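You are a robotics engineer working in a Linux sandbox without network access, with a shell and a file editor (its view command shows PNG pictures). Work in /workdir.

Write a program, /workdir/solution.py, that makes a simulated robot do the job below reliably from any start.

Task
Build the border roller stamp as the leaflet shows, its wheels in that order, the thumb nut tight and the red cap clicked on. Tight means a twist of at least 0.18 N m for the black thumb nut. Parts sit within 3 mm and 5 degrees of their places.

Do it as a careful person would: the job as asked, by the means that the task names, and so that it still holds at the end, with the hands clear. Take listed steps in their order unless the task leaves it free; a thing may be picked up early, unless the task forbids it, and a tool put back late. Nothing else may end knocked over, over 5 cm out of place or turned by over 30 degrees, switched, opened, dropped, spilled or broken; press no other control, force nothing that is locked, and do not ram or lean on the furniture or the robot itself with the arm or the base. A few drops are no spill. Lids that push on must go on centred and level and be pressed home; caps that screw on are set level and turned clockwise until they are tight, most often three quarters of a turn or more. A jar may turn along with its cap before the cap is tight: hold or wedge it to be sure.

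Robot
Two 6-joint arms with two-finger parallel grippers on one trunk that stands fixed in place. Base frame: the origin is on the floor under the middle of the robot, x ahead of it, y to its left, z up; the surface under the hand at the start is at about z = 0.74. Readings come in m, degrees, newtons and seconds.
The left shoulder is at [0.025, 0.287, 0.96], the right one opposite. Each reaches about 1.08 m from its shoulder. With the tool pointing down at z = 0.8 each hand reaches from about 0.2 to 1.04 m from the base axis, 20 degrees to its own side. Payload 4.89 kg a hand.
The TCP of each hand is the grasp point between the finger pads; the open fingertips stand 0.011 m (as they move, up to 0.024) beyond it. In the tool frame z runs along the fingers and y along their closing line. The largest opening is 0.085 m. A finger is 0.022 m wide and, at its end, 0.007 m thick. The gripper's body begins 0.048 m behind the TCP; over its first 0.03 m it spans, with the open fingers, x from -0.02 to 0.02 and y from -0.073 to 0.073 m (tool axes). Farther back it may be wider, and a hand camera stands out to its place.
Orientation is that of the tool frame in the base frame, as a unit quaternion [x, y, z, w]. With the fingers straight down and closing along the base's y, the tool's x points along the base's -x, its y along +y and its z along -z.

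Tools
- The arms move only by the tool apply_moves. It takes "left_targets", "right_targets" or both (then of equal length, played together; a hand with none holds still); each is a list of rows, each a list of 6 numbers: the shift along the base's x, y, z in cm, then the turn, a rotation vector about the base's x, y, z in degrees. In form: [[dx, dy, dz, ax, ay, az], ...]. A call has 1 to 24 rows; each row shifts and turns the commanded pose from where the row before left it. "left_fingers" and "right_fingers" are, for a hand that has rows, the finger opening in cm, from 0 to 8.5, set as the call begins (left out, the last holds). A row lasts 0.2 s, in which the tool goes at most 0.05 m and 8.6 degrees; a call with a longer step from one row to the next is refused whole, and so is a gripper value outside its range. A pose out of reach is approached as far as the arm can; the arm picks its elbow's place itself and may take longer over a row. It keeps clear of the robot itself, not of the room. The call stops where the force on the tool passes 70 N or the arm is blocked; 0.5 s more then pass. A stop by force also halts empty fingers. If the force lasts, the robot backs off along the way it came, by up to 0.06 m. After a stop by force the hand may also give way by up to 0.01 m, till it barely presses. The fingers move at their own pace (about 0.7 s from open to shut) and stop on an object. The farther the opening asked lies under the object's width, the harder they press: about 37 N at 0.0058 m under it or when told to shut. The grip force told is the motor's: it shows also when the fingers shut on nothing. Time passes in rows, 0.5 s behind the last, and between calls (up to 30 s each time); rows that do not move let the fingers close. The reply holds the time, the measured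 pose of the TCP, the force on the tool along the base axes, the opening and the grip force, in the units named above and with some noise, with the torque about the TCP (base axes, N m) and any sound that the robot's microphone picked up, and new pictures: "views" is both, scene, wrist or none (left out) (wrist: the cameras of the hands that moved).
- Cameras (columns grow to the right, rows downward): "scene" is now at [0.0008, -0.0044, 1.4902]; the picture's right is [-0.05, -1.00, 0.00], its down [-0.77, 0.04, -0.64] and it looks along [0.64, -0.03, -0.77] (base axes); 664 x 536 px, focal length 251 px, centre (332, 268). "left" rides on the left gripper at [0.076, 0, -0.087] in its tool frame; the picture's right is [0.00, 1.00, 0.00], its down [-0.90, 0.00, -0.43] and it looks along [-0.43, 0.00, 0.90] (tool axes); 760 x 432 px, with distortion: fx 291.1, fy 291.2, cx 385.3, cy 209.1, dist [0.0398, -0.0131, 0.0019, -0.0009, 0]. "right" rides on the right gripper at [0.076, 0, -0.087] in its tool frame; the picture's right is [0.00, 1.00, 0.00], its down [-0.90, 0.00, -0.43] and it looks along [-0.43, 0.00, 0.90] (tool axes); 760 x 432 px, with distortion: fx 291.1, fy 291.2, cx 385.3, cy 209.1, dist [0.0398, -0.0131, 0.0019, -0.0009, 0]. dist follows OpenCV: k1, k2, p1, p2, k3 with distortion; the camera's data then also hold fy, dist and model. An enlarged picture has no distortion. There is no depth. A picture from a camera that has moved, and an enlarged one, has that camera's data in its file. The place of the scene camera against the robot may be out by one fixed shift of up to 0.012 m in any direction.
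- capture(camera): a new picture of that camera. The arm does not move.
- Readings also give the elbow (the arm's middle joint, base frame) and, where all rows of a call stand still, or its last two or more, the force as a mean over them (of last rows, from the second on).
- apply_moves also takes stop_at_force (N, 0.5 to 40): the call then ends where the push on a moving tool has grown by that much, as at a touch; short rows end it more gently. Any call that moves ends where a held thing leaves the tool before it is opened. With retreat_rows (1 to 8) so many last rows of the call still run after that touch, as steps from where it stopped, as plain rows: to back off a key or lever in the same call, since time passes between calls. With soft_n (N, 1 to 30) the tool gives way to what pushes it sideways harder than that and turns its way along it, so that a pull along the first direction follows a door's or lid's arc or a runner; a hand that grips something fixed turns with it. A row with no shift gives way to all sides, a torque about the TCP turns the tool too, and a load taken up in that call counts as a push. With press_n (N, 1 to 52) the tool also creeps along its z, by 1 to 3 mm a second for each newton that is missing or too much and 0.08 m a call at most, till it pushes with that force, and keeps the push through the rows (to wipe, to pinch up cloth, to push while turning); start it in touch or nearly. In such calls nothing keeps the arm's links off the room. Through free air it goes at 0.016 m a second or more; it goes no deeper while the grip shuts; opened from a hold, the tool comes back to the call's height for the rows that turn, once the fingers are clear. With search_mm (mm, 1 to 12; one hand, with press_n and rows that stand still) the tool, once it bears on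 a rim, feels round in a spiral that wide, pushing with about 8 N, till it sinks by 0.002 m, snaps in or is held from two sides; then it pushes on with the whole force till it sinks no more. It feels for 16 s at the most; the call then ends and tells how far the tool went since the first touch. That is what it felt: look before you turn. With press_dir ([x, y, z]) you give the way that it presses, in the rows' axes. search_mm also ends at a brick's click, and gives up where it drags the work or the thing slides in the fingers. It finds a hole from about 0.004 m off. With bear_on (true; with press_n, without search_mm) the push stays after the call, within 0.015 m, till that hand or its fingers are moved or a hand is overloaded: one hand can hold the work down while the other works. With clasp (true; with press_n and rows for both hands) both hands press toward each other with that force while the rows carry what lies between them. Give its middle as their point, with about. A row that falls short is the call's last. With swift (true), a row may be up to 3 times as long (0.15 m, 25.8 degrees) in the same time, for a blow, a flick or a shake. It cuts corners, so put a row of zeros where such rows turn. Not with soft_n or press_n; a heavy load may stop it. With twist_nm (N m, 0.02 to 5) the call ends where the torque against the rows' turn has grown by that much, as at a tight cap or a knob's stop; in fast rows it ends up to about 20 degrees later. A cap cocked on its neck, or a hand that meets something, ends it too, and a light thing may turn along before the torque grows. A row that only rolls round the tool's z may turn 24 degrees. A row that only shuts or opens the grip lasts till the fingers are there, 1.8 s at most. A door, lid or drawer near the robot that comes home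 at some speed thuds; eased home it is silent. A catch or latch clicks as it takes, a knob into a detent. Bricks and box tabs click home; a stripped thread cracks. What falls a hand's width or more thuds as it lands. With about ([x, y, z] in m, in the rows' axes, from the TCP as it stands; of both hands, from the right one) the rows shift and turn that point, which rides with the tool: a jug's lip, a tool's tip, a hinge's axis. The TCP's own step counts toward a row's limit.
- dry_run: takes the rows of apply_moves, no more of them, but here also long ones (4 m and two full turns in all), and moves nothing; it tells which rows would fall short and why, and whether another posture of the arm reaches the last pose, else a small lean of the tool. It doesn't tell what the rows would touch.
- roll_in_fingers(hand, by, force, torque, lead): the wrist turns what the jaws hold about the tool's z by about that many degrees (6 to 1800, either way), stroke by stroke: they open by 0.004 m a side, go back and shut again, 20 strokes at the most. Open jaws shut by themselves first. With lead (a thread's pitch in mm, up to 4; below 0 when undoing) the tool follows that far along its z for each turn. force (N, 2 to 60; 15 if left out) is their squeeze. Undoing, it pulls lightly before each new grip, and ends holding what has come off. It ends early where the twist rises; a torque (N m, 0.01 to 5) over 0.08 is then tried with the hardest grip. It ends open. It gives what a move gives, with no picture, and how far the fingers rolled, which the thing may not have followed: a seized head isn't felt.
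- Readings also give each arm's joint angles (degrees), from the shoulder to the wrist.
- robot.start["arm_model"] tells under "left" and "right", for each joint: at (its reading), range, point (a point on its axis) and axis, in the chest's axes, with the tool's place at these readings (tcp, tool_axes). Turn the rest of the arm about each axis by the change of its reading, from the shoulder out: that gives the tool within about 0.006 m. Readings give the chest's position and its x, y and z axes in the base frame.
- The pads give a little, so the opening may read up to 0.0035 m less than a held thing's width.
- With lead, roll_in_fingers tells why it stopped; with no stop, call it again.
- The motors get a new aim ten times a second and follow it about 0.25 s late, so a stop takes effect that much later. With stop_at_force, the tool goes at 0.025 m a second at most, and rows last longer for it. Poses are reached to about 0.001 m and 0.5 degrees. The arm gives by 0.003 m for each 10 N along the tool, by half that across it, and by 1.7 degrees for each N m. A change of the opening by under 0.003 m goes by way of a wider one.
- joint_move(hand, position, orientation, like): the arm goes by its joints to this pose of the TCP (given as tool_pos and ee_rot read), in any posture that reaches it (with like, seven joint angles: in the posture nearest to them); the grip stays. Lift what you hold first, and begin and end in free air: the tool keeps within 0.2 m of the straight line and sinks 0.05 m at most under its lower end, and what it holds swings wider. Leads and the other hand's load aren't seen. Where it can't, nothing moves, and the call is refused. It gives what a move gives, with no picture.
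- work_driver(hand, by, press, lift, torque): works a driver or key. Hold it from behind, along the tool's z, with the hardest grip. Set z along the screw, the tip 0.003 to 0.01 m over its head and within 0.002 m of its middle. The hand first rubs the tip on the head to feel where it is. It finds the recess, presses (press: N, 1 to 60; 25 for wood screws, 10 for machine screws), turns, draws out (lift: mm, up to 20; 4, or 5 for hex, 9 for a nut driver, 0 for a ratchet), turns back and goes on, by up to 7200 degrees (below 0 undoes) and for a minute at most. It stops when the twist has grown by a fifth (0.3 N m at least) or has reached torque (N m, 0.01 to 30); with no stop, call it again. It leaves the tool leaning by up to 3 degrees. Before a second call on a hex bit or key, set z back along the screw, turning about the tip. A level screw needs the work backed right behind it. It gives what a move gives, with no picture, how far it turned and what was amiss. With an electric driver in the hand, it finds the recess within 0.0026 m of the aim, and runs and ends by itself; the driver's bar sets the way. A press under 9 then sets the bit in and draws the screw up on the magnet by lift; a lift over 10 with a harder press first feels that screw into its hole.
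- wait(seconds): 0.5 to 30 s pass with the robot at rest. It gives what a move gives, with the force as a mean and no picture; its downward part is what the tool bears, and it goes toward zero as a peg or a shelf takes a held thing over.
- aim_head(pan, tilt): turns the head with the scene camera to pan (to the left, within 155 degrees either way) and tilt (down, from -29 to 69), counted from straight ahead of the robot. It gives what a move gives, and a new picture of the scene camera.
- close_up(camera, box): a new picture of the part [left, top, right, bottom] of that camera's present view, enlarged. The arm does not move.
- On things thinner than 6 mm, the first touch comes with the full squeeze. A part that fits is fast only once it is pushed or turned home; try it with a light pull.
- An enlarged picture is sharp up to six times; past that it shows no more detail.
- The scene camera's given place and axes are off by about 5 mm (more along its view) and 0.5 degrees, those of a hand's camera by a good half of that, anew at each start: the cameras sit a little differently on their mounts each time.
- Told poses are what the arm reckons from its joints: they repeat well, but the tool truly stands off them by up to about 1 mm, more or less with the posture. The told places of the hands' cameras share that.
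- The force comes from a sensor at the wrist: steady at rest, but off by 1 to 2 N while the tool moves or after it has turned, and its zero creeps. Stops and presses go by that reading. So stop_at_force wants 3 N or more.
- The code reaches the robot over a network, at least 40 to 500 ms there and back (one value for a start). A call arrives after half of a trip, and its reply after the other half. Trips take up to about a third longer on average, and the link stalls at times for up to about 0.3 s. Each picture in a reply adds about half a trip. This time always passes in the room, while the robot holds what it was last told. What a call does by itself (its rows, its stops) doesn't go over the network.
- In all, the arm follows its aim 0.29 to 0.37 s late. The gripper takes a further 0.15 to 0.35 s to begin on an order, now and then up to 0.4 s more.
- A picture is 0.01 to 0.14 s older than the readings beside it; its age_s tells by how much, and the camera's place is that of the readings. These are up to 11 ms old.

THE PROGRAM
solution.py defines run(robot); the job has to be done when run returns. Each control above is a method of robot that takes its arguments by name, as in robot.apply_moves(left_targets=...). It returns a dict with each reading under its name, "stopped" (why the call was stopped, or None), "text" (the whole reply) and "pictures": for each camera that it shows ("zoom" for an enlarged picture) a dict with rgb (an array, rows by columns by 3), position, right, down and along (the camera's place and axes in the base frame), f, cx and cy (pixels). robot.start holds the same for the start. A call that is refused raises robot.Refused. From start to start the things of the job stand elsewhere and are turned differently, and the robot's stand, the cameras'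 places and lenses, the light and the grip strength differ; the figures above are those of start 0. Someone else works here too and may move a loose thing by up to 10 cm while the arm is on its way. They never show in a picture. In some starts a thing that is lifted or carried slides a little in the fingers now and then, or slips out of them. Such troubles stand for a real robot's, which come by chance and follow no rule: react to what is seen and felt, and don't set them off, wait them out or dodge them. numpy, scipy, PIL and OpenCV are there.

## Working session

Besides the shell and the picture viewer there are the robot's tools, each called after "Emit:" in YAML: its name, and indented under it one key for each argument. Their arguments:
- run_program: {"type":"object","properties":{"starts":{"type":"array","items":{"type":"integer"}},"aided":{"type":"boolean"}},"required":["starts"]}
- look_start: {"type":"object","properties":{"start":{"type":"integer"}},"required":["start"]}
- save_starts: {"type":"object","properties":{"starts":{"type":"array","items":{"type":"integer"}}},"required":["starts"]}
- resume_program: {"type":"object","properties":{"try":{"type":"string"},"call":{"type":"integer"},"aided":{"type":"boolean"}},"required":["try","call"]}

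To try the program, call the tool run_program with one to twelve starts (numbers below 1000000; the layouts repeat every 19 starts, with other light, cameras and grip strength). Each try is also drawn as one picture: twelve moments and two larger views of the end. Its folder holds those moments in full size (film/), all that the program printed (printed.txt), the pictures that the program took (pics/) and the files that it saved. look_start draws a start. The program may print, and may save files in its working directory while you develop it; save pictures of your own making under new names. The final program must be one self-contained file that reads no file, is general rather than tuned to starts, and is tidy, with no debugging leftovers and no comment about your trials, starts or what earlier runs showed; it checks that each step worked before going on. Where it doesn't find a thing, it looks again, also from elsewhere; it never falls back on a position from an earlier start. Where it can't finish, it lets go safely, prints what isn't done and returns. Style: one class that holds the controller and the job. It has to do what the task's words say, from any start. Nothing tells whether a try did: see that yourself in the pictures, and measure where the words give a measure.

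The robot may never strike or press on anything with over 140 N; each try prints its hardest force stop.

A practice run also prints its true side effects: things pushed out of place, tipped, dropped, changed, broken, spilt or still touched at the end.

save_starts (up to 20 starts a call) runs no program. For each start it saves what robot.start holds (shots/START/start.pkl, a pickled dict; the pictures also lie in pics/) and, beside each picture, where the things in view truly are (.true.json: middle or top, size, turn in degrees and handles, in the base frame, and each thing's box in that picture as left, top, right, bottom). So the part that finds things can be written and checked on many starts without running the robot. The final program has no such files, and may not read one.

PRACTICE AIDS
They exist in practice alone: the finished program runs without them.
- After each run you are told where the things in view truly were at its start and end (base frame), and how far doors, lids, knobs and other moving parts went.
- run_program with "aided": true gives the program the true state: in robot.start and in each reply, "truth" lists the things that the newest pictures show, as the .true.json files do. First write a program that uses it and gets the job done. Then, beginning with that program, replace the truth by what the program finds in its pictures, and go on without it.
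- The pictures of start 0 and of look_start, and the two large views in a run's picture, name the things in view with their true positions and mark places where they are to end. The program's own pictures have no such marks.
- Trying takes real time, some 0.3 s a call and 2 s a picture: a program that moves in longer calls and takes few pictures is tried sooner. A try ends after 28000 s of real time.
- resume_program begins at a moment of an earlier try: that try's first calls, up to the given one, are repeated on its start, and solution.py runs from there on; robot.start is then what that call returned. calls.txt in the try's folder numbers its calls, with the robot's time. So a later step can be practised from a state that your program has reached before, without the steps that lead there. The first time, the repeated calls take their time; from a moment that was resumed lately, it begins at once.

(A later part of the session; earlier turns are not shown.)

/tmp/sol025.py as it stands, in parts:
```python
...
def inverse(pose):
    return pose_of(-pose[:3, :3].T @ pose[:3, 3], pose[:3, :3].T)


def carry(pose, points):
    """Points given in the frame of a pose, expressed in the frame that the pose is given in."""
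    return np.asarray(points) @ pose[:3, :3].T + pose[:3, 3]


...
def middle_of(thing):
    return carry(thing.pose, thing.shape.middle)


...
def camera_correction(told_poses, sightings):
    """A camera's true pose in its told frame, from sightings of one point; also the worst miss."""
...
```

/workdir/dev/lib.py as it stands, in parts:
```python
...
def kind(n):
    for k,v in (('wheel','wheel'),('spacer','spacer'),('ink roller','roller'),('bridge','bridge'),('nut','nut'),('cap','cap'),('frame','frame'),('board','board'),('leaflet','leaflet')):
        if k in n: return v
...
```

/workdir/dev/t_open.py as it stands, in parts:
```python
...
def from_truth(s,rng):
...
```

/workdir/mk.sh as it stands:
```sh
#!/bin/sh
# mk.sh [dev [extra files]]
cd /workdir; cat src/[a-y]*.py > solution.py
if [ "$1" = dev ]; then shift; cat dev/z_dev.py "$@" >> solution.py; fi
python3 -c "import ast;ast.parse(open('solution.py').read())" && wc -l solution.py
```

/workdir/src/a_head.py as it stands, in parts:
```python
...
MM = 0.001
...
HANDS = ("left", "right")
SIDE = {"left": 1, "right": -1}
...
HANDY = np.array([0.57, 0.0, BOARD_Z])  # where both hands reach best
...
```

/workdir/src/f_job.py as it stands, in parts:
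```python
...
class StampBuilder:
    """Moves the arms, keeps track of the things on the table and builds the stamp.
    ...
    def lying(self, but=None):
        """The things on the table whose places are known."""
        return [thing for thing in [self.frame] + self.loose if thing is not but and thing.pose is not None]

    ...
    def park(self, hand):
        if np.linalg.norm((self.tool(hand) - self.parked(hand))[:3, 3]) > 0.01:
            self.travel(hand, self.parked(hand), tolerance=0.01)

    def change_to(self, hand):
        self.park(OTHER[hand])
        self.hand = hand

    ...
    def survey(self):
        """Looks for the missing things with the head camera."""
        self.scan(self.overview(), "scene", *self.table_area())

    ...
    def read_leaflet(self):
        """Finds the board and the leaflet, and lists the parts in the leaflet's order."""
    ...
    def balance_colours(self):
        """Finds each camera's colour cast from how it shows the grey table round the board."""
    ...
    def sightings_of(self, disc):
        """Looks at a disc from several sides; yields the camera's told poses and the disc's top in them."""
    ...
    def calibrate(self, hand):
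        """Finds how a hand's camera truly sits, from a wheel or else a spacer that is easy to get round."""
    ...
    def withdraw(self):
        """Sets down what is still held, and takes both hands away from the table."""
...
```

```bash
cd /workdir; sed -n 462,1100p src/f_job.py
```

```text
                return self.move(hand, path, thing.width + 0.014)
        raise RuntimeError(f"the {hand} hand does not get over the {thing.name}")

    def locate(self, thing):
        """Measures a thing and its surroundings from above; gives the view of it."""
        self.hover_over(thing)
        view = self.look_at(thing, 0.02)
        pose, support = self.search_near(thing, [view], middle_of(thing), 0.02)
        if support < 0.6:
            thing.ruled_out.append(middle_of(thing))
            thing.pose = None
            raise RuntimeError(f"the {thing.name} is not where it was seen")
        self.note_pose(thing, pose)
        wide = self.picture(self.hand)
        self.board = fit(shape_of("board"), self.board, [self.aimed_at(None, wide, self.hand)],
                         (0.01, 0.01, 0.3, 2, 2, 0.01), 4 * MM)[0]
        for other in self.lying(but=thing):
            points, aimed = carry(other.pose, other.shape.points), self.aimed_at(other, wide, self.hand)
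            near = np.linalg.norm(points - middle_of(thing), axis=1).min() < (0.2 if other.is_tall else 0.07)
            missing = near and covered(aimed, points).mean() < 0.2 and not self.refresh(other, [aimed])
            if missing and other.is_tall:
                other.pose = None
                raise RuntimeError(f"the {other.name} is not where it was seen")
        return view

    # ------------------------------------------------------------------ picking and setting down

    def plan_grasp(self, hand, thing):
        """The best pose in which a hand can take a thing, its width there and the opening; or None."""
        pose, depth, options = thing.pose, GRIPS[thing.kind][3], []
        if thing.shape.is_round:
            side = unit(np.cross(UP, pose[:3, 2])) if 1 < tilt_of(pose) < 179 else self.board[:3, 1]
            side = unit(side - pose[:3, 2] * (side @ pose[:3, 2]))
            pose = pose_of(pose[:3, 3], np.c_[np.cross(side, pose[:3, 2]), side, pose[:3, 2]])
        yaws = range(0, 360, {"frame": 180, "bridge": 90}.get(thing.kind, 15))
        for yaw, pitch in itertools.product(yaws, range(-135, 136, 15)):
            tool, width = pose @ grip_pose(thing.kind, yaw, pitch), grip_width(thing.kind, yaw)
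            lean, roll = 180 - tilt_of(tool), abs(90 - angle_between(tool[:3, 1], UP))
            if lean > 55 or roll > 22 or not self.can_lower_to(hand, tool):
                continue
            cost = (1.2 * abs(pitch) + 40 * (abs(pitch) > 50) + 0.01 * lean ** 2 + 0.3 * roll
                    + 0.02 * spin_between(self.tool(hand), tool) + 400 * width)
            for aside, shy, play in itertools.product((0, -4, 4, -7, 7), (0, 0.3, 0.6, 0.9), (14, 8)):
                options.append((cost + abs(aside) + 6 * shy + 12 * shy ** 2 + (14 - play) / 6,
                                tool @ pose_of((aside * MM, 0, -shy * depth)), width, width + play * MM))
        others, everything = self.obstacles(but=thing), self.obstacles()

        def penalty(tool, width, gap):
            if clearance(gripper_points(tool, width), others) < MM:
                return np.inf
            return self.crowding(hand, tool, gripper_points(tool, gap), everything)

        return cheapest(options, penalty)

    def choose_hand(self, thing):
        """Changes to the hand nearer to a thing, unless it can't take it or has failed twice."""
        place = middle_of(thing)

        def distance(hand):
            away = np.linalg.norm((place - self.arms[hand].points[0])[:2])
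            return away - 0.15 * (hand == self.hand) + self.failed_hands.count(hand) // 2

        def can_take(hand):
            plan = self.plan_grasp(hand, thing)
            return plan and self.gets_to(hand, plan[0], plan[2])

        hands = sorted(HANDS, key=distance)
        self.change_to(next(filter(can_take, hands), min(HANDS, key=lambda hand: -SIDE[hand] * place[1])))

    def make_room(self, thing):
        """Moves away the nearest of the things that may keep the fingers from a thing."""
        def distance(other):
            apart = distance_from_above(carry(thing.pose, thing.shape.points), other)
            return apart / (3 if other.is_tall else 1)

        for other in sorted(self.lying(but=thing), key=distance):
            if distance(other) < 0.03 and any(self.plan_grasp(hand, other) for hand in HANDS):
                self.pick(other)
                return self.set_down()

    def pick(self, thing):
        self.choose_hand(thing)
        hand, views = self.hand, [self.locate(thing)]
        for _ in range(3):
            plan = self.plan_grasp(hand, thing)
            if plan is None:
                self.make_room(thing)
                thing.pose = None if self.failures > 1 else thing.pose
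                raise RuntimeError(f"the fingers do not get at the {thing.name}")
            (tool, thing.width, gap), before = plan, thing.pose
            self.travel(hand, shifted(tool, 0.04 * UP), gap)
            views = [self.look_at(thing), views[-1]]
            if not self.refresh(thing, views) or fit(thing.shape, thing.pose, views[:1], (3,) * 6)[1] < 0.45:
                thing.pose = None
                raise RuntimeError(f"the {thing.name} has moved")
            shift = middle_of(thing) - carry(before, thing.shape.middle)
            if np.linalg.norm(shift) < 2 * MM and angle_between(before[:3, 2], thing.pose[:3, 2]) < 5:
                break
        tool = shifted(tool, shift)
        rows = rows_along([self.tool(hand), shifted(tool, 0.03 * UP), tool], 5 * MM)
        if self.command(hand, rows, stop_at_force=6):
            if self.tool(hand)[2, 3] > tool[2, 3] + 4 * MM:
                self.forget(but=self.frame)
                raise RuntimeError(f"something is in the way of the fingers at the {thing.name}")
            self.command(hand, [(0, 0, 0.15 + 100 * (fingertip(thing.width) - fingertip(gap)), 0, 0, 0)])
        self.command(hand, STILL * 2, 0.0)
        if not self.grips(thing):
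            self.let_go(hand, gap)
            raise RuntimeError(f"the fingers missed the {thing.name}")
        self.held, in_hand, thing.pose = thing, inverse(self.tool(hand)) @ thing.pose, None
        self.grip = inverse(between_fingers(thing, in_hand))

    def measure_grip(self):
        """Sees how the held part really sits between the fingers."""
        hand, shape, expected = self.hand, self.held.shape, inverse(self.grip)
        view = self.picture(hand, carry(self.tool(hand) @ expected, shape.points), 0.008)
        view.pose = self.mounts[hand] @ self.corrections[hand]
        view.covers = [(np.eye(4), gripper(round(self.gap(hand) / MM)).solids)]
        pose, support = fit(shape, expected, [view], (0.1, 0.1, 0.3, 3, 1, 0.7))
        pivot = carry(expected, (0, 0, GRIPS[shape.kind][2]))
        for pitch, x, z in itertools.product((0, -12, 12, -30, 30), (0, -5, 5), (0, -4, 4)):
            guess = shifted(turned_about(expected, pivot, turn((0, 1, 0), pitch)), (x * MM, 0, z * MM))
            slid, share = fit(shape, guess, [view], (2, 8, 0.5, 4, 1, 3))
            share -= 0.005 * min(spin_between(expected, slid), 20)
            if share > support + 0.04:
                pose, support = slid, share
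        if support < 0.68 - 0.04 * self.failures:
            raise RuntimeError(f"the {self.held.name} does not show between the fingers")
        self.grip = inverse(pose)

    def is_free_place(self, thing, pose, room):
        """Whether a thing would lie flat there, with that much room all round it."""
        points = carry(pose, thing.shape.points)
        outside = self.off_board(points)
        if outside.min() < 0.015 and outside.max() > -0.005:
            return False
        if clearance(with_z(points[:, :2], BOARD_Z + 2 * MM), [(self.board, SOLIDS["board"][1:])]) < room:
            return False
        return all(distance_from_above(points, other) > room * (2 if other.is_tall else 1)
                   for other in self.lying(but=thing))

    def release_pose(self, pose):
        """The tool's pose with the held thing in a resting pose, raised if it would hit the ground."""
        tool, ground = pose @ self.grip, carry(pose, self.held.shape.points)[:, 2].min()
        lowest = gripper_points(tool, self.held.width)[:, 2].min()
        return shifted(tool, max(0.0, ground + 1.2 * MM - lowest) * UP)

    def resting_penalty(self, pose):
        """How awkward it is to leave the held thing in a pose and to go on from there."""
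        hand, thing, obstacles = self.hand, self.held, self.obstacles()
        if not self.is_free_place(thing, pose, 0.03 if thing is self.frame else 0.045):
            return np.inf
        tools = [self.release_pose(pose)]
        if thing.shape.is_round:
            axis, place = pose[:3, 2], carry(pose, GRIPS[thing.kind][2] * UP)
            x, z = unit(np.array([UP - axis, -UP - axis])) if tilt_of(pose) > 45 else FINGERS_DOWN[::2]
            tools.append(pose_of(place - 0.035 * z, np.c_[x, np.cross(z, x), z]))
        penalty = sum(self.crowding(hand, tool, gripper_points(tool, thing.width + 0.012), obstacles)
                      for tool in tools)
        return np.inf if penalty < np.inf and thing is self.frame and not self.suits_work(pose) else penalty

    def set_down(self, near=None):
        """Puts the held thing on a free place near a point: upright, if the grip allows it."""
        hand, thing, now = self.hand, self.held, self.tool(self.hand)
        if near is None:
            near = HANDY if self.failures > 2 else carry(now @ inverse(self.grip), thing.shape.middle)
        low, high = self.table_area()
        grid = level_grid(np.maximum(low + (0.1, 0.2), (0.42, -1.0)), high - (0.27, 0.2), 0.025, 0.0)
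        spots = [self.spot_under(spot) for spot in grid.reshape(-1, 3)]
        tilts = [0] + [90, -90] * thing.shape.is_round + [10, -10, 20, -20] * (thing.kind in ("nut", "cap"))
        options = []
        for yaw, tilt in itertools.product(range(0, 360, 15), tilts):
            pose = resting_pose(thing.shape, turn(UP, yaw) @ turn((0, 1, 0), tilt), np.zeros(3))
            tool = pose @ self.grip
            if tilt_of(tool) > 125:
                fall = (self.release_pose(pose) - tool)[2, 3]
                cost = abs(tilt) + 5 * fall / MM + 0.1 * spin_between(now, tool)
                options += [(cost + 100 * np.linalg.norm((spot - near)[:2]), shifted(pose, spot))
                            for spot in spots]
        plan = cheapest(options, self.resting_penalty)
        if plan is None:
            raise RuntimeError(f"there is no place for the {thing.name}")
        tool = self.release_pose(*plan)
        self.travel(hand, shifted(tool, 0.025 * UP))
        if self.lower(hand, tool[2, 3], 2.5 * MM) > 8 * MM:
            self.forget(but=self.frame)
            raise RuntimeError(f"something lies where the {thing.name} was to go")
        self.let_go(hand, thing.width + 0.012)
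        thing.pose = plan[0]

    # ------------------------------------------------------------------ the frame's place

    def plan_hold(self, frame, turner):
        """The pose in which the other hand holds the handle while one turns the nut, or None."""
        holder = OTHER[turner]
        turning = pose_of(carry(frame, SEATS["nut"] + 0.03 * UP), FINGERS_DOWN)
        gap = self.frame.width + 0.014
        lasting = self.fixtures() + posed(thing for thing in self.lying() if thing.kind == "cap")
        for lean, side, x in itertools.product((30, 45, 20), (1, -1), (0.065, 0.045)):
            tool = frame @ pose_of((x, 0, 4 * MM)) @ grip_pose("frame", 90 - 90 * side, side * lean)
            if (self.crowding(holder, tool, gripper_points(tool, gap, self.frame.width), lasting) < np.inf
                    and self.route(holder, self.parked(holder), tool, [gap], turning)):
                return tool
        return None

    def suits_work(self, frame):
        """Whether the frame would stand firmly in that pose, where both hands can work on it."""
        xy, normals = outline(SOLIDS["frame"][1], 5 * MM)
        outside = self.off_board(carry(frame, with_z(xy - 4 * MM * normals, 0.0))) > 0
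        if tilt_of(frame) > 0.1 or frame[2, 3] > BOARD_Z + MM or outside.any() != outside.all():
            return False
        if any(np.linalg.norm((frame - self.parked(hand))[:2, 3]) < 0.25 for hand in HANDS):
            return False

        def can_work(hand, yaw):
            tools = [frame @ pose_of((0.02, 0, 0.09), turn(UP, yaw) @ FINGERS_DOWN) @ pose_of((x, 0, 0))
                     for x in (-0.07, 0.04)]
            return all(self.crowding(hand, tool, gripper_points(tool, 0.065), self.fixtures()) == 0
                       and self.gets_to(hand, shifted(tool, 0.135 * UP), 0.085) for tool in tools)

        return (all(can_work(hand, 0) or can_work(hand, 180) for hand in HANDS)
                and any(self.plan_hold(frame, hand) is not None for hand in HANDS))

    def prepare_frame(self):
        """Measures the frame, and moves it if it is tilted, overhangs or is hard to reach."""
        for near in (None, HANDY + (0, 0.1, 0), HANDY - (0, 0.1, 0)):
            self.choose_hand(self.frame)
            self.locate(self.frame)
            if self.suits_work(self.frame.pose):
                return
            self.pick(self.frame)
            self.set_down(near)
        raise RuntimeError("the frame finds no good place")

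    # ------------------------------------------------------------------ fitting the parts

    def measure_frame(self, covers=()):
        """Measures the frame's axles from close by; gives the view of them."""
        frame = self.frame
        points = carry(frame.pose, frame.shape.points[frame.shape.points[:, 0] < NECK[0]])
        view = self.aimed_at(frame, self.picture(self.hand, points, 0.006), self.hand)
        view.covers += covers
        slack = (0.4, 0.4, 4, 5, 5, 2)
        pose, support = fit(frame.shape, frame.pose, [view], slack, 4 * MM)
        if support < 0.6:
            found, share = self.search_near(frame, [view], middle_of(frame), 0.02)
            if share > support:
                if np.linalg.norm((carry(found, SEATS["cap"]) - carry(pose, SEATS["cap"]))[:2]) > 3 * MM:
                    pose = fit(frame.shape, found, [view], slack)[0]
                support = share
        if support < 0.5 or tilt_of(pose) > 2:
            frame.pose = None
            raise RuntimeError("the frame has moved")
        self.note_pose(frame, levelled(pose, SEATS["bridge"]))
        return view

    def plan_fit(self, part):
        """The held part's pose on the frame at which the fingers can open: as low as the hand gets."""
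        hand, obstacles, now = self.hand, self.obstacles(), self.tool(self.hand)
        lifts = [0, 1, 2, 3] + list(range(4, round(88 - part.seat[2] / MM), 4))
        options = []
        for yaw, lift in itertools.product(range(0, 360, 15 if part.shape.is_round else 180), lifts):
            place = pose_of(part.seat + lift * MM * UP, turn(UP, yaw))
            tool = self.frame.pose @ place @ self.grip
            askew = abs((yaw + 90) % 180 - 90)
            options.append((lift + 0.1 * askew + 0.02 * spin_between(now, tool), place, tool))

        def penalty(_, tool):
            if not self.free_posture(hand, shifted(self.lookout(tool), 0.015 * UP)):
                return np.inf
            return self.crowding(hand, tool, gripper_points(tool, part.width, part.width + 0.01), obstacles)

        straight = tilt_of(self.grip) > (172 if part.kind in ("nut", "cap") else 160)
        plan = cheapest(options, penalty) if straight else None
        if plan is None:
            raise RuntimeError(f"the {part.name} must be gripped anew")
        return plan[0]

    def lookout(self, tool):
        """A pose above and behind a pose at the frame, from which the camera sees the axles."""
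        lowest = self.swept_points(self.hand, tool, self.gap(self.hand))[:, 2].min()
        lift = self.frame.pose[2, 3] + 0.124 - lowest
        return shifted(tool, lift * UP - 0.032 * unit(tool[:3, 0] * (1, 1, 0)))

    def slide_on(self, part):
        """Lines the held part up over its axle and lowers it, feeling for the way where it catches."""
        hand, place = self.hand, self.plan_fit(part)
        self.travel(hand, self.lookout(self.frame.pose @ place @ self.grip))
        expected = self.grip
        self.measure_grip()
        if spin_between(expected, self.grip) > 3 or np.linalg.norm((expected - self.grip)[:3, 3]) > 3 * MM:
            place = self.plan_fit(part)
            self.travel(hand, self.lookout(self.frame.pose @ place @ self.grip))
        self.measure_frame()
        goal = self.frame.pose @ place @ self.grip
        tip, past = ENTRIES[part.kind] - place[2, 3]
        over = shifted(goal, (self.tool(hand)[2, 3] - goal[2, 3]) * UP)
        part.on_frame = True
        self.move(hand, [over, over, shifted(goal, (tip + 4 * MM) * UP)], tolerance=0.7 * MM, stride=0.02)
        for searches in itertools.count():
            if self.lower(hand, goal[2, 3] + past, 1.5 * MM, 4) < 2.2 * MM:
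                break
            if searches == 2:
                raise RuntimeError(f"the {part.name} does not go on")
            self.command(hand, STILL * 3, press_n=6, search_mm=3, press_dir=[0, 0, -1])
        if part.kind != "nut":
            self.lower(hand, goal[2, 3] + MM, force=4)

    def height_over_seat(self, part, expected):
        """How far above its seat a part sits; looks from more sides if that is more than expected."""
        hand, wanted = self.hand, self.side_to_look_from()
        self.rise(hand)
        above = self.frame.pose @ pose_of(part.seat)
        tools = [self.lookout(above @ pose_of(rotation=turn(UP, yaw) @ FINGERS_DOWN))
                 for yaw in range(0, 360, 90)]
        height = None
        for tool in sorted(tools, key=lambda tool: spin_between(wanted, tool))[:3]:
            path = self.way_to(hand, tool)
            if path is None:
                continue
            self.move(hand, path)
            view = self.measure_frame([(self.frame.pose @ pose_of(part.seat), part.shape.solids)])
            view.covers[-1] = (self.frame.pose, self.frame.shape.solids)
            best = 0.5
            for z in np.arange(0, 0.11 - part.seat[2], 4 * MM):
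                guess = self.frame.pose @ pose_of(part.seat + z * UP)
                pose, support = fit(part.shape, guess, [view], (2, 2, 1, 0.3, 0.3, 3), 1.5 * MM)
                support *= min(1.0, colour_share(part, pose, view) / 0.5)
                if support > best:
                    best, height = support + 0.05, z + (pose - guess)[2, 3]
            if height is not None and height < expected:
                break
        if height is None:
            part.on_frame = False
            raise RuntimeError(f"the {part.name} is not on its axle")
        return height

    def press_down(self, part, height, force):
        """Pushes a part along its axle with the fingertips."""
        hand, gap = self.hand, 0.002 if part.kind == "cap" else 0.014
        top = part.seat + (height + part.shape.size[2] + fingertip(gap)) * UP
        tools = [self.frame.pose @ pose_of(top, turn(UP, yaw) @ FINGERS_DOWN) for yaw in (0, 180)]
        tool = min(tools, key=lambda tool: spin_between(self.tool(hand), tool))
        self.travel(hand, shifted(tool, max(0.135 - top[2], 6 * MM) * UP), gap, tolerance=MM)
        self.lower(hand, max(tool[2, 3] - height, self.frame.pose[2, 3] + 0.064), 2 * MM, 8)
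        self.press(force)

    def press(self, force):
        """Bears down with a force for a moment, and eases off again."""
        self.command(self.hand, STILL * 8, press_n=force)
        self.command(self.hand, STILL * 6, press_n=3)

    # ------------------------------------------------------------------ the nut

    def round_nut(self, nut, lift=0.0):
        """The working hand's pose, upright and turned as it is, with the fingertips beside the nut."""
        rotation = self.tool(self.hand)[:3, :3]
        place = nut.seat + (5.5 * MM + fingertip(nut.width) + lift) * UP
        return pose_of(carry(self.frame.pose, place), swing(rotation[:, 2], -UP) @ rotation)

    def take_nut(self, nut, angle, gap):
        """Opens the hand, turns it back far enough for a clockwise stroke, and shuts it on the nut."""
        hand = self.hand
        self.let_go(hand, nut.width + 0.01)
        back = max(0.0, angle + 10 - self.readings[f"{hand} joints allow a turn about the tool's z of"][0])
        count = int(back / 23) + 1
        self.command(hand, [(0, 0, 0, 0, 0, back / count)] * count)
        self.move(hand, [self.round_nut(nut)], tolerance=MM)
        self.command(hand, STILL * 2, gap)
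        if abs(self.gap(hand) - nut.width) > 4.5 * MM:
            raise RuntimeError("the nut is not between the fingers")

    def resists(self, nut, angle):
        """Turns the nut slowly with the hardest grip; if it resists as a tight one does, a little more."""
        self.take_nut(nut, angle + 24, 0.0)
        stopped = self.command(self.hand, screw_rows(angle, 3), twist_nm=min(TIGHT_NM, self.slip_twist()))
        if stopped:
            self.command(self.hand, screw_rows(20, 2) + screw_rows(2, 1))
        return bool(stopped)

    def slip_twist(self):
        return SLIP_NM_PER_N * max(15.0, self.readings[f"{self.hand}_grip_force"])

    def run_nut_down(self, nut, height):
        """Spins the nut down with a light grip, and tries whether it is tight once it may be.

        A weak hand ends with fast strokes: fingers that slip fast twist harder than slow ones.
        """
        for stroke in range(1, 11):
            self.take_nut(nut, 320, nut.width - 4 * MM)
            self.command(self.hand, [(0, 0, -0.12, 0, 0, 0)] + screw_rows(320, 20))
            may_be_down = stroke * THREAD_PITCH > min(height, 6.5 * MM)
            if may_be_down and self.resists(nut, 72) and self.resists(nut, 30):
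                break
        else:
            raise RuntimeError("the nut does not get tight")
        for _ in range(sum(3 for margin in (1.1, 1.4) if self.slip_twist() < margin * TIGHT_NM)):
            self.take_nut(nut, 290, 0.0)
            self.command(self.hand, [(0, 0, 0, 0, 0, -angle) for angle in [24] * 11 + [12, 6, 2]])
        self.tight = True

    def tighten(self, nut):
        """Turns the nut with one hand while the other holds the handle."""
        plans = [(hand, self.plan_hold(self.frame.pose, hand)) for hand in (self.hand, OTHER[self.hand])]
        turner, hold = next((plan for plan in plans if plan[1] is not None), plans[0])
        if hold is None:
            self.prepare_frame()
            raise RuntimeError("the handle could not be held")
        holder, gap, before = OTHER[turner], self.frame.width + 0.014, self.frame.pose
        self.change_to(turner)
        height = self.height_over_seat(nut, 0.009)
        hold = self.frame.pose @ inverse(before) @ hold
        self.move(turner, [self.round_nut(nut, 0.026)], nut.width + 0.012, MM)
        if self.lower(turner, self.round_nut(nut)[2, 3]) > 3 * MM:
            raise RuntimeError("the fingers do not get round the nut")
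        try:
            self.travel(holder, shifted(hold, 0.03 * UP), gap, tolerance=1.5 * MM)
            if self.lower(holder, hold[2, 3]) > 8 * MM:
                raise RuntimeError("the fingers do not get round the handle")
            self.command(turner, STILL * 2, 0.0)
            self.command(holder, STILL * 2, 0.0)
            if not self.grips(self.frame, holder):
                raise RuntimeError("the fingers missed the handle")
            self.run_nut_down(nut, height)
        finally:
            self.let_go(turner, nut.width + 0.012)
            self.let_go(holder, gap)
            self.park(holder)

    # ------------------------------------------------------------------ the steps

    def install(self, part):
        """Puts one part in its place on the frame, and checks that it sits there."""
        if not part.on_frame:
            self.snapped = False
            self.pick(part)
            self.slide_on(part)
            if part.kind == "cap":
                self.press(18)
            self.let_go(self.hand, part.width + 0.01)
        if part.kind == "nut" and not self.tight:
            self.tighten(part)
        height = self.height_over_seat(part, HOME)
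        is_home = height < HOME
        if part.kind == "nut":
            self.tight = is_home
        elif not is_home or (part.kind == "cap" and not self.snapped):
            self.press_down(part, height, 28 if part.kind == "cap" else 8)
            is_home = self.height_over_seat(part, PRESSED_HOME) < PRESSED_HOME
        if not is_home or (part.kind == "cap" and not self.snapped and self.failures < 2):
            raise RuntimeError(f"the {part.name} is not home")
        self.mounted.append(self.loose.pop(0))
        self.frame.shape = shape_of("frame", self.mounted)

    def recover(self, thing):
        """Gets back to empty hands, with a thing and everything tall known to be in sight."""
        if self.held:
            self.held.on_frame = False
        self.rise(self.hand)
        frame_lost = self.frame.pose is None and self.held is not self.frame
        needed = [other for other in [self.frame] + self.loose
                  if not other.on_frame and (other is thing or other.is_tall)]
        if self.held:
            if any(other.pose is None and other is not self.held for other in needed):
                self.survey()
            self.set_down()
        for other in needed:
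            if other.pose is None:
                self.seek(other)
        if thing is not self.frame and (frame_lost or self.failures == 4):
            self.prepare_frame()

    def keep_trying(self, step, thing):
        self.unreached, self.failed_hands = {hand: [] for hand in HANDS}, []
        for self.failures in itertools.count():
            try:
                if self.failures or any(other.pose is None for other in [self.frame] + self.loose):
                    self.recover(thing)
                return step()
            except self.troubles as trouble:
                if self.failures == 9 or self.readings["time_s"] > PATIENCE_S:
                    raise
                self.failed_hands.append(self.hand)
                print(f"Trying again: {trouble}.")

    def prepare(self):
        for hand in HANDS:
            self.park(hand)
        self.read_leaflet()
        self.balance_colours()
        self.survey()
        calibrations = [functools.partial(self.calibrate, hand) for hand in HANDS]
        for step in calibrations + [self.align_head, self.prepare_frame]:
            self.keep_trying(step, self.frame)

    def withdraw(self):
        """Sets down what is still held, and takes both hands away from the table."""
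        steps = [lambda: self.rise(self.hand), lambda: self.held and self.set_down()]
        for step in steps + [functools.partial(self.park, hand) for hand in (OTHER[self.hand], self.hand)]:
            try:
                step()
            except self.troubles as trouble:
                print(f"While withdrawing: {trouble}.")

    def run(self):
        try:
            self.prepare()
            for part in list(self.loose):
                self.keep_trying(functools.partial(self.install, part), part)
            print("The stamp is built and the thumb nut is tight.",
                  "The cap clicked on." if self.snapped else "The cap is pressed on, but no click was heard.")
        except self.troubles as trouble:
            missing = ", ".join(part.name for part in self.loose) or "everything"
            print(f"Stopped, as {trouble}. Not fitted: {missing}.")
        self.withdraw()


def run(robot):
    StampBuilder(robot).run()
```

```bash
cd /workdir/dev; cat > t_cal.py <<'E'
import sys; sys.path.insert(0,'/workdir/dev')
src=open('/workdir/dev/t_open.py').read().split('for s in range(')[0]; exec(src)
for s in range(int(sys.argv[1]),int(sys.argv[2])):
    b,out=from_truth(s,np.random.default_rng(s))
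    b.picture=lambda *a: SimpleNamespace(told=np.eye(4)); lib.search=lambda d,*a:(d.pose,1.0)
    lib.camera_correction=lambda a,c:(np.eye(4),0)
    orig=b.sightings_of
    def so(d):
        r=list(orig(d)); out.append(b.hand[0]+':'+d.kind[0]+str(len(r))); return r
    b.sightings_of=so
    for h in HANDS: b.calibrate(h)
    print(s,s%19,out,b.note or '',flush=True)
E
(python3 t_cal.py 2001 2020 > /tmp/o1.txt &); python3 t_cal.py 2020 2039 > /tmp/o2.txt; sleep 3; paste /tmp/o1.txt /tmp/o2.txt; cat z_dev.py; ls x_*
```

```text
2001 6 ['l:w7', 'r:w7'] 	2020 6 ['l:w7', 'r:w7'] 
2002 7 ['l:w7', 'r:w7'] 	2021 7 ['l:w7', 'r:w7'] 
2003 8 ['l:w7', 'r:w7'] 	2022 8 ['l:w7', 'r:w7'] 
2004 9 ['l:w7', 'r:w7'] 	2023 9 ['l:w7', 'r:w7'] 
2005 10 ['l:w7', 'r:w7'] 	2024 10 ['l:w7', 'r:w7'] 
2006 11 ['l:w7', 'r:w6'] 	2025 11 ['l:w7', 'r:w5'] 
2007 12 ['l:w7', 'r:w7'] 	2026 12 ['l:w7', 'r:w7'] 
2008 13 ['l:w7', 'r:w7'] 	2027 13 ['l:w7', 'r:w7'] 
2009 14 ['l:w7', 'r:w7'] 	2028 14 ['l:w7', 'r:w7'] 
2010 15 ['l:w7', 'r:w7'] 	2029 15 ['l:w7', 'r:w7'] 
2011 16 ['l:w7', 'r:w7'] 	2030 16 ['l:w7', 'r:w7'] 
2012 17 ['l:w7', 'r:w7'] 	2031 17 ['l:w6', 'r:w7'] 
2013 18 ['l:w7', 'r:s7'] 	2032 18 ['l:w7', 'r:s7'] 
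2014 0 ['l:w7', 'r:w7'] 	2033 0 ['l:w7', 'r:w7'] 
2015 1 ['l:w7', 'r:w7'] 	2034 1 ['l:w7', 'r:w7'] 
2016 2 ['l:w7', 'r:w7'] 	2035 2 ['l:w7', 'r:w7'] 
2017 3 ['l:w7', 'r:w7'] 	2036 3 ['l:w7', 'r:w7'] 
2018 4 ['l:w7', 'r:w7'] 	2037 4 ['l:w7', 'r:w7'] 
2019 5 ['l:w7', 'r:w7'] 	2038 5 ['l:w7', 'r:w7'] 


# ======================================================================== DEV APPENDIX
import time as _time, traceback as _tb, pickle as _pk
np.set_printoptions(precision=2, suppress=True, linewidth=200)
_D = SimpleNamespace(out=None, depth=0, me=None, truth={}, n=0, calls=0, fits=[])
def _log(*a):
    t = _D.me.readings.get('time_s', 0) if _D.me else 0
    print(f"{t:6.1f} #{_D.calls:<3d}", ' ' * _D.depth, *a, file=_D.out); _D.out.flush()
_NAMES = dict(frame='stamp frame', spacer='spacer', roller='ink roller', bridge='bridge', nut='nut', cap='cap')
def _true(th, near):
    key = _NAMES.get(th.kind) or th.colour + ' stamp'
    c = [t for t in _D.truth if key in t['name']]
    return min(c, key=lambda t: np.linalg.norm(near - t['centre'])) if c else None
def _err(th, pose):
    if pose is None: return 'None'
    m = carry(pose, shape_of(th.kind).middle); t = _true(th, m)
    s = f"at {(m * 1000).round()} tilt {tilt_of(pose):.1f}"
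    if th.kind == 'frame': s += f" yaw {np.degrees(np.arctan2(pose[1, 0], pose[0, 0])):.1f}"
    return s + (f" ERR {((m - t['centre']) / MM).round(1)} tt {t['tilt']}" if t else '')
def _save(tag, view, items):
    im = view.rgb[..., ::-1].copy()
    for shape, pose in items:
        if pose is not None:
            for u in project(view, carry(pose, visible_edges(shape, pose, view)[0])): cv2.circle(im, (int(round(u[0])), int(round(u[1]))), 1, (0, 255, 0), -1)
    cv2.imwrite(f"v{_D.calls:03d}_{tag.replace(' ', '_')}.jpg", im)
def _wrap(name, after=None, quiet=False):
    f = getattr(StampBuilder, name)
    def g(self, *a, **k):
        if not quiet: _log(name, *[getattr(x, 'name', x) for x in a if isinstance(x, (str, int, float)) or hasattr(x, 'name')])
        _D.depth += not quiet; outer, _D.fits = _D.fits, []
        try: r = f(self, *a, **k)
        except Exception as e:
            if not getattr(e, 'seen', 0):
                e.seen = 1; _log('!!', name, repr(e)[:300], self.gap(self.hand), self.readings[self.hand + '_grip_force'], 'fits', np.array([x[2] for x in _D.fits[-8:]]))
                if _D.fits: _save('FAIL_' + name, _D.fits[-1][3][0], [_D.fits[-1][:2]])
                if not isinstance(e, RuntimeError): _log(_tb.format_exc())
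                _state(self)
            raise
        finally: _D.depth -= not quiet
        try: after and after(self, r, *a, **k)
        except Exception as e: _log('LOGBUG', name, repr(e))
        _D.fits = (outer + _D.fits)[-60:]
        return r
    setattr(StampBuilder, name, g)
_fit = fit
def fit(shape, pose, views, *a, **k):
    p, q = _fit(shape, pose, views, *a, **k); _D.fits.append((shape, p, q, views)); del _D.fits[:-120]; return p, q
_cc = camera_correction
def camera_correction(a, b):
    c, m = _cc(a, b); _log('cal', len(a), c[:3, 3] / MM, rotation_between(np.eye(4), c), 'miss %.2f' % (m / MM)); return c, m
def _a_scan(s, r, view, cam, *a):
    for th in [s.frame] + s.loose: _log(' ', th.name, _err(th, th.pose))
    _save('scan', view, [(t.shape, t.pose) for t in s.lying()])
def _a_locate(s, view, th):
    _log(' =', _err(th, th.pose), 'sup %.2f' % max([x[2] for x in _D.fits if x[0] is th.shape] or [0])); _save('loc_' + th.name, view, [(th.shape, th.pose)])
def _a_refresh(s, r, th, views, *a):
    if len(views) > 1 or not r or len(_D.fits) > 1: _log(' refresh', th.name, r, len(_D.fits), 'sup %.2f' % max(x[2] for x in _D.fits), _err(th, th.pose))
def _a_grip(s, r):
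    g = inverse(s.grip); _log(' grip', carry(g, s.held.shape.middle) / MM, 'axis', np.degrees(g[:2, 2]), 'sup %.2f/%.2f' % (_D.fits[0][2], max(x[2] for x in _D.fits)), _err(s.held, s.tool(s.hand) @ g))
    _save('grip_' + s.held.name, _D.fits[0][3][0], [(s.held.shape, g)])
def _a_frame(s, view, *a):
    _log(' frame', 'sup %.2f' % _D.fits[-1][2], len(_D.fits), 'rawtilt %.2f' % tilt_of(_D.fits[-1][1]), _err(s.frame, s.frame.pose)); _save('frame', view, [_D.fits[-1][:2]])
def _a_plan(s, r, hand, th):
    if r is None: _log(' plan', hand, None); return
    g = inverse(r[0]) @ th.pose; w, x, z, d = GRIPS[th.kind]; c = carry(g, (x, 0, z))
    o = np.r_[180 - tilt_of(r[0]), 180 - tilt_of(g), c[0] / MM, (c[2] + d - fingertip(w)) / MM, 14 - (r[2] - w) / MM].round()
    if np.abs(o).max() > 0: _log(' plan', hand, 'lean,pitch,aside,shy,narrow', o)
def _a_height(s, r, part, *a):
    f = [x for x in _D.fits if x[0] is part.shape]; t = _true(part, carry(s.frame.pose, part.seat))
    _log(' height', None if r is None else round(r / MM, 1), np.array([x[2] for x in f[:4]]), 'TRUE %.1f tilt %d' % ((t['centre'][2] - s.frame.pose[2, 3] - part.seat[2] - part.shape.middle[2]) / MM, t['tilt']) if t else '')
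    if f: _save('seat_' + part.name, f[0][3][0], [f[0][:2]])
def _state(s, *a, **k): _pk.dump({**{k: v for k, v in vars(s).items() if k not in ('robot', 'lenses', 'troubles')}, 'readings': {k: v for k, v in s.readings.items() if k != 'pictures'}}, open(f'state{_D.calls}.pkl', 'wb')) if _DEV_STATE else 0
for _n in 'make_room survey seek read_leaflet calibrate set_down tighten press_down recover slide_on withdraw'.split(): _wrap(_n)
_wrap('install', _state); _wrap('prepare_frame', _state)
_wrap('align_head', lambda s, r: _log(' board', s.board[:3, 3] * 1000, s.corrections['scene'][:3, 3] / MM, [t['centre'] for t in _D.truth if 'board' in t['name']]))
_wrap('pick', lambda s, r, th: _log(' held', s.hand, s.gap(s.hand), s.readings[s.hand + '_grip_force'], carry(inverse(s.grip), th.shape.middle) / MM))
_wrap('scan', _a_scan); _wrap('locate', _a_locate, True); _wrap('refresh', _a_refresh, True); _wrap('measure_grip', _a_grip, True)
_wrap('measure_frame', _a_frame, True); _wrap('plan_grasp', _a_plan, True); _wrap('height_over_seat', _a_height, True)
_wrap('plan_fit', lambda s, r, p: _log(' fit lift %.0f yaw %.0f' % ((r[2, 3] - p.seat[2]) / MM, np.degrees(np.arctan2(r[1, 0], r[0, 0])))), True)
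_wrap('lower', lambda s, r, h, *a, **k: _log(' lower short %.1f' % (r / MM), s.readings[h + '_ft_force']) if abs(r) > MM else 0, True)
def _nut(s):
    T = {k: t for t in _D.truth for k in ('nut', 'frame') if k in t['name']}; h = s.hand; o = OTHER[h]; r = s.readings
    return (f"rel {(T['nut']['yaw'] - T['frame']['yaw']) % 360:.0f} fy {T['frame']['yaw']:.0f} {T['nut']['centre']}" if len(T) == 2 else '') + f" tcp {r[h + '_tool_pos']} lean {180 - tilt_of(s.tool(h)):.1f} F {r[h + '_ft_force']} T {r[h + '_ft_torque']} g {r[h + '_grip_force']} HF {r[o + '_ft_force']}"
_wrap('command', lambda s, r, h, rows, *a, **k: _log(' turn %.0f' % np.sum(rows, 0)[5], k, _nut(s)) if s.loose and s.loose[0].kind == 'nut' and s.loose[0].on_frame and not np.any(np.array(rows)[:, :2]) and np.sum(rows, 0)[5] < 0 else 0, True)
class _Proxy:
    def __init__(s, r): s.r = r; s.start = r.start; s.Refused = r.Refused
    def __getattr__(s, n):
        def call(**k):
            if _time.time() - _D.t0 > _LIMIT * 60: raise KeyboardInterrupt
            _D.calls += 1; r = getattr(s.r, n)(**k)
            if r.get('truth'): _D.truth = r['truth'] + [t for t in _D.truth if all(t['name'] != u['name'] or 'spacer' in u['name'] and np.linalg.norm(np.subtract(t['centre'], u['centre'])) > .006 for u in r['truth'])]
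            if r.get('stopped') or r.get('heard') or 'search_mm' in k: _log('   >', 'SEARCH' * ('search_mm' in k), (r.get('stopped') or '').replace('the force on the tool changed by as much as was asked', 'force').split('; the comm')[0][:110], r.get('heard') or '')
            return r
        return call
_DEV_STATE = True; _LIMIT = 100
def run(robot):
    _D.out = open('dev.txt', 'w'); _D.truth = robot.start.get('truth') or []; t0 = _time.process_time(); _D.t0 = _time.time()
    _D.me = StampBuilder(_Proxy(robot))
    try: _D.me.run()
    except KeyboardInterrupt: print('DEV TIME LIMIT')
    except Exception: _log(_tb.format_exc()); print(_tb.format_exc()[-150:])
    _log('cpu', round(_time.process_time() - t0), 'real', round(_time.time() - _D.t0))
x_drop.py
x_inc.py
x_nut.py
x_top.py
x_tq.py
```

```bash
cd /workdir; cat > dev/x_cal.py <<'E'

def _run(self):
    for hand in HANDS: self.park(hand)
    self.read_leaflet(); self.balance_colours(); self.survey()
    hand='right'; self.change_to(hand)
    near=lambda d: np.linalg.norm(middle_of(d) - HANDY - (0, 0.12 * SIDE[hand], 0))
    for kind,n in (('wheel',2),('spacer',2)):
        for d in sorted((t for t in self.lying() if t.kind==kind),key=near)[:n]:
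            s=list(self.sightings_of(d))
            if len(s)>=4:
                c,m=camera_correction(*zip(*s))
                M=self.mounts[hand]
                e=[(carry(M@c@inverse(M),p)-p)/MM for p in np.array([(0,0,0.),(0.03,0,0.04),(0,0,.14)])]
                print(d.name,len(s),'miss %.2f'%(m/MM),*[x.round(1) for x in e])
            else: print(d.name,len(s))
    self.withdraw()
StampBuilder.run=_run
E
./mk.sh dev dev/x_cal.py
```

```text
1889 solution.py
```

Emit:
run_program:
  starts: [459780,2044,18,2036]

```text
start 459780: the program ran to its end; ended at 107 s after 51 calls; force stops 0; side effects: none; picture: runs/028_start459780/film.png
truly, at the start (base frame, m): roller stamp frame middle [0.665, 0.07, 0.802], turned 162.0 degrees; green stamp wheel middle [0.758, 0.413, 0.745], turned 80.0 degrees; white spacer ring middle [0.501, 0.071, 0.753], turned -123.0 degrees; pink stamp wheel middle [0.765, 0.244, 0.754], turned -4.0 degrees; white spacer ring middle [0.52, -0.095, 0.753], turned -93.0 degrees; yellow stamp wheel middle [0.523, 0.371, 0.754], turned 60.0 degrees; white spacer ring middle [0.766, -0.261, 0.753], turned -159.0 degrees; purple stamp wheel middle [0.64, 0.449, 0.745], turned -123.0 degrees; white spacer ring middle [0.803, -0.182, 0.753], turned -42.0 degrees; orange stamp wheel middle [0.654, 0.258, 0.754], turned 89.0 degrees; black ink roller middle [0.584, -0.033, 0.79], turned 3.0 degrees; steel bridge plate middle [0.73, -0.18, 0.759], turned -90.0 degrees; black thumb nut middle [0.794, -0.136, 0.756], turned -32.0 degrees; red axle cap middle [0.686, -0.191, 0.754], turned 12.0 degrees; roller project board middle [0.66, 0.035, 0.748], turned -90.0 degrees
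truly, at the end (base frame, m): roller stamp frame middle [0.665, 0.07, 0.802], turned 162.0 degrees; green stamp wheel middle [0.758, 0.413, 0.745], turned 80.0 degrees; white spacer ring middle [0.501, 0.071, 0.753], turned -123.0 degrees; pink stamp wheel middle [0.765, 0.244, 0.754], turned -4.0 degrees; white spacer ring middle [0.52, -0.095, 0.753], turned -93.0 degrees; yellow stamp wheel middle [0.523, 0.371, 0.754], turned 60.0 degrees; white spacer ring middle [0.766, -0.261, 0.753], turned -159.0 degrees; purple stamp wheel middle [0.64, 0.449, 0.745], turned -123.0 degrees; white spacer ring middle [0.803, -0.182, 0.753], turned -42.0 degrees; orange stamp wheel middle [0.654, 0.258, 0.754], turned 89.0 degrees; black ink roller middle [0.584, -0.033, 0.79], turned 3.0 degrees; steel bridge plate middle [0.73, -0.18, 0.759], turned -90.0 degrees; black thumb nut middle [0.794, -0.136, 0.756], turned -32.0 degrees; red axle cap middle [0.686, -0.191, 0.754], turned 12.0 degrees
orange wheel 4 miss 0.49 [-0.7 -0.8 -1.8] [-0.9 -0.9 -1.7] [-1.5 -1.8 -1.9]
pink wheel 2
spacer 7 miss 0.20 [-1.  -1.4  0.5] [-1.2 -1.5  0.6] [-1.6 -2.   0.5]
spacer 7 miss 0.27 [-1.1 -1.6 -0.1] [-1.2 -1.7  0. ] [-1.6 -2.  -0.1]

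start 2044: the program ran to its end; ended at 140 s after 63 calls; force stops 0; side effects: none; picture: runs/028_start2044/film.png
truly, at the start (base frame, m): roller stamp frame middle [0.629, 0.032, 0.802], turned -23.0 degrees; green stamp wheel middle [0.626, 0.357, 0.754], turned -170.0 degrees; white spacer ring middle [0.654, -0.105, 0.753], turned 11.0 degrees; pink stamp wheel middle [0.517, 0.167, 0.754], turned -168.0 degrees; white spacer ring middle [0.648, -0.27, 0.753], turned 27.0 degrees; yellow stamp wheel middle [0.773, 0.34, 0.753], turned -111.0 degrees; white spacer ring middle [0.745, -0.206, 0.753], turned -137.0 degrees; purple stamp wheel middle [0.508, 0.377, 0.754], turned 37.0 degrees; white spacer ring middle [0.69, -0.253, 0.753], turned -88.0 degrees; orange stamp wheel middle [0.73, 0.159, 0.754], turned -77.0 degrees; black ink roller middle [0.656, 0.178, 0.79], turned 165.0 degrees; steel bridge plate middle [0.673, -0.178, 0.759], turned -91.0 degrees; black thumb nut middle [0.463, 0.046, 0.756], turned 112.0 degrees; red axle cap middle [0.482, -0.062, 0.754], turned -1.0 degrees; roller project board middle [0.606, 0.037, 0.748], turned -91.0 degrees
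truly, at the end (base frame, m): roller stamp frame middle [0.629, 0.032, 0.802], turned -23.0 degrees; green stamp wheel middle [0.626, 0.357, 0.754], turned -170.0 degrees; white spacer ring middle [0.654, -0.105, 0.753], turned 11.0 degrees; pink stamp wheel middle [0.517, 0.167, 0.754], turned -168.0 degrees; white spacer ring middle [0.648, -0.27, 0.753], turned 27.0 degrees; yellow stamp wheel middle [0.773, 0.34, 0.753], turned -111.0 degrees; white spacer ring middle [0.745, -0.206, 0.753], turned -137.0 degrees; purple stamp wheel middle [0.508, 0.377, 0.754], turned 37.0 degrees; white spacer ring middle [0.69, -0.253, 0.753], turned -88.0 degrees; orange stamp wheel middle [0.73, 0.159, 0.754], turned -77.0 degrees; black ink roller middle [0.656, 0.178, 0.79], turned 165.0 degrees; steel bridge plate middle [0.673, -0.178, 0.759], turned -91.0 degrees; black thumb nut middle [0.463, 0.046, 0.756], turned 112.0 degrees; red axle cap middle [0.482, -0.062, 0.754], turned -1.0 degrees
pink wheel 5 miss 0.14 [-2.3 -0.9  2.7] [-2.5 -0.9  2.9] [-2.8 -1.2  2.7]
orange wheel 6 miss 0.54 [-2.3 -0.9  1.9] [-2.4 -1.   2. ] [-2.6 -1.3  1.9]
spacer 7 miss 0.17 [-2.4 -0.7  3.6] [-2.5 -0.8  3.8] [-2.9 -1.2  3.6]
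spacer 7 miss 0.14 [-2.2 -0.8  3.2] [-2.4 -0.8  3.4] [-2.9 -1.2  3.2]

start 18: the program ran to its end; ended at 111 s after 53 calls; force stops 0; side effects: none; picture: runs/028_start18/film.png
truly, at the start (base frame, m): roller stamp frame middle [0.665, 0.07, 0.802], turned 162.0 degrees; green stamp wheel middle [0.758, 0.413, 0.745], turned 80.0 degrees; white spacer ring middle [0.501, 0.071, 0.753], turned -123.0 degrees; pink stamp wheel middle [0.765, 0.244, 0.754], turned -4.0 degrees; white spacer ring middle [0.52, -0.095, 0.753], turned -93.0 degrees; yellow stamp wheel middle [0.523, 0.371, 0.754], turned 60.0 degrees; white spacer ring middle [0.766, -0.261, 0.753], turned -159.0 degrees; purple stamp wheel middle [0.64, 0.449, 0.745], turned -123.0 degrees; white spacer ring middle [0.803, -0.182, 0.753], turned -42.0 degrees; orange stamp wheel middle [0.654, 0.258, 0.754], turned 89.0 degrees; black ink roller middle [0.584, -0.033, 0.79], turned 3.0 degrees; steel bridge plate middle [0.73, -0.18, 0.759], turned -90.0 degrees; black thumb nut middle [0.794, -0.136, 0.756], turned -32.0 degrees; red axle cap middle [0.686, -0.191, 0.754], turned 12.0 degrees; roller project board middle [0.66, 0.035, 0.748], turned -90.0 degrees; roller stamp leaflet middle [0.944, 0.045, 0.873], turned -90.0 degrees
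truly, at the end (base frame, m): roller stamp frame middle [0.665, 0.07, 0.802], turned 162.0 degrees; green stamp wheel middle [0.758, 0.413, 0.745], turned 80.0 degrees; white spacer ring middle [0.501, 0.071, 0.753], turned -123.0 degrees; pink stamp wheel middle [0.765, 0.244, 0.754], turned -4.0 degrees; white spacer ring middle [0.52, -0.095, 0.753], turned -93.0 degrees; yellow stamp wheel middle [0.523, 0.371, 0.754], turned 60.0 degrees; white spacer ring middle [0.766, -0.261, 0.753], turned -159.0 degrees; purple stamp wheel middle [0.64, 0.449, 0.745], turned -123.0 degrees; white spacer ring middle [0.803, -0.182, 0.753], turned -42.0 degrees; orange stamp wheel middle [0.654, 0.258, 0.754], turned 89.0 degrees; black ink roller middle [0.584, -0.033, 0.79], turned 3.0 degrees; steel bridge plate middle [0.73, -0.18, 0.759], turned -90.0 degrees; black thumb nut middle [0.794, -0.136, 0.756], turned -32.0 degrees; red axle cap middle [0.686, -0.191, 0.754], turned 12.0 degrees
orange wheel 5 miss 0.19 [ 0.8 -1.4 -0.6] [ 0.8 -1.4 -0.6] [ 0.8 -1.7 -0.6]
pink wheel 2
spacer 7 miss 0.21 [ 1.2 -1.7 -0.8] [ 1.1 -1.7 -0.8] [ 0.9 -1.9 -0.8]
spacer 7 miss 0.13 [ 1.2 -1.6 -0.5] [ 1.1 -1.6 -0.4] [ 1.  -1.9 -0.5]

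start 2036: the program ran to its end; ended at 128 s after 60 calls; force stops 0; side effects: none; picture: runs/028_start2036/film.png
truly, at the start (base frame, m): roller stamp frame middle [0.624, 0.073, 0.802], turned -81.0 degrees; green stamp wheel middle [0.447, 0.244, 0.753], turned -15.0 degrees; white spacer ring middle [0.57, -0.086, 0.753], turned -136.0 degrees; pink stamp wheel middle [0.52, -0.007, 0.754], turned -61.0 degrees; white spacer ring middle [0.446, -0.051, 0.75], turned -97.0 degrees; yellow stamp wheel middle [0.583, 0.463, 0.745], turned 160.0 degrees; white spacer ring middle [0.468, 0.114, 0.753], turned 172.0 degrees; purple stamp wheel middle [0.548, 0.338, 0.754], turned -130.0 degrees; white spacer ring middle [0.456, -0.092, 0.753], turned -110.0 degrees; orange stamp wheel middle [0.52, 0.221, 0.754], turned 8.0 degrees; black ink roller middle [0.745, 0.163, 0.79], turned 125.0 degrees; steel bridge plate middle [0.68, -0.13, 0.759], turned -90.0 degrees; black thumb nut middle [0.615, -0.199, 0.756], turned 161.0 degrees; red axle cap middle [0.522, -0.229, 0.754], turned 61.0 degrees; roller project board middle [0.61, 0.085, 0.748], turned -90.0 degrees; roller stamp leaflet middle [0.884, 0.034, 0.873], turned -91.0 degrees
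truly, at the end (base frame, m): roller stamp frame middle [0.624, 0.073, 0.802], turned -81.0 degrees; green stamp wheel middle [0.447, 0.244, 0.753], turned -15.0 degrees; white spacer ring middle [0.57, -0.086, 0.753], turned -136.0 degrees; pink stamp wheel middle [0.52, -0.007, 0.754], turned -61.0 degrees; white spacer ring middle [0.446, -0.051, 0.75], turned -97.0 degrees; yellow stamp wheel middle [0.583, 0.463, 0.745], turned 160.0 degrees; white spacer ring middle [0.468, 0.114, 0.753], turned 172.0 degrees; purple stamp wheel middle [0.548, 0.338, 0.754], turned -130.0 degrees; white spacer ring middle [0.456, -0.092, 0.753], turned -110.0 degrees; orange stamp wheel middle [0.52, 0.221, 0.754], turned 8.0 degrees; black ink roller middle [0.745, 0.163, 0.79], turned 125.0 degrees; steel bridge plate middle [0.68, -0.13, 0.759], turned -90.0 degrees; black thumb nut middle [0.615, -0.199, 0.756], turned 161.0 degrees; red axle cap middle [0.522, -0.229, 0.754], turned 61.0 degrees
pink wheel 7 miss 0.20 [-1.2  4.4  0.3] [-1.2  4.2  0.3] [-1.4  4.3  0.3]
orange wheel 3
spacer 7 miss 0.16 [-1.1  4.3  0.8] [-1.2  4.3  0.9] [-1.7  4.3  0.8]
spacer 7 miss 0.11 [-1.1  4.3  0.8] [-1.3  4.2  0.9] [-1.6  4.2  0.8]
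```

```bash
cd /workdir; ./mk.sh; python3 -m pyflakes solution.py 2>&1 | head; grep -c "DEV\|truth" solution.py; cp solution.py /tmp/sol029.py; python3 - <<'E'
import random
random.seed(29)
print([19*random.randrange(1000,52000)+l for l in (18,18,11,12,17,0,3,5,7,9,14,15)])
print([19*random.randrange(1000,52000)+l for l in (1,2,4,6,8,10,13,16,11,18,12,17)])
E
```

```text
1769 solution.py
python3.13: No module named pyflakes
0
[701517, 113790, 449627, 764287, 773260, 378347, 126999, 654460, 447115, 508259, 536365, 42233]
[59262, 148164, 572740, 831104, 298916, 454281, 125489, 638967, 429031, 775807, 694234, 541517]
```

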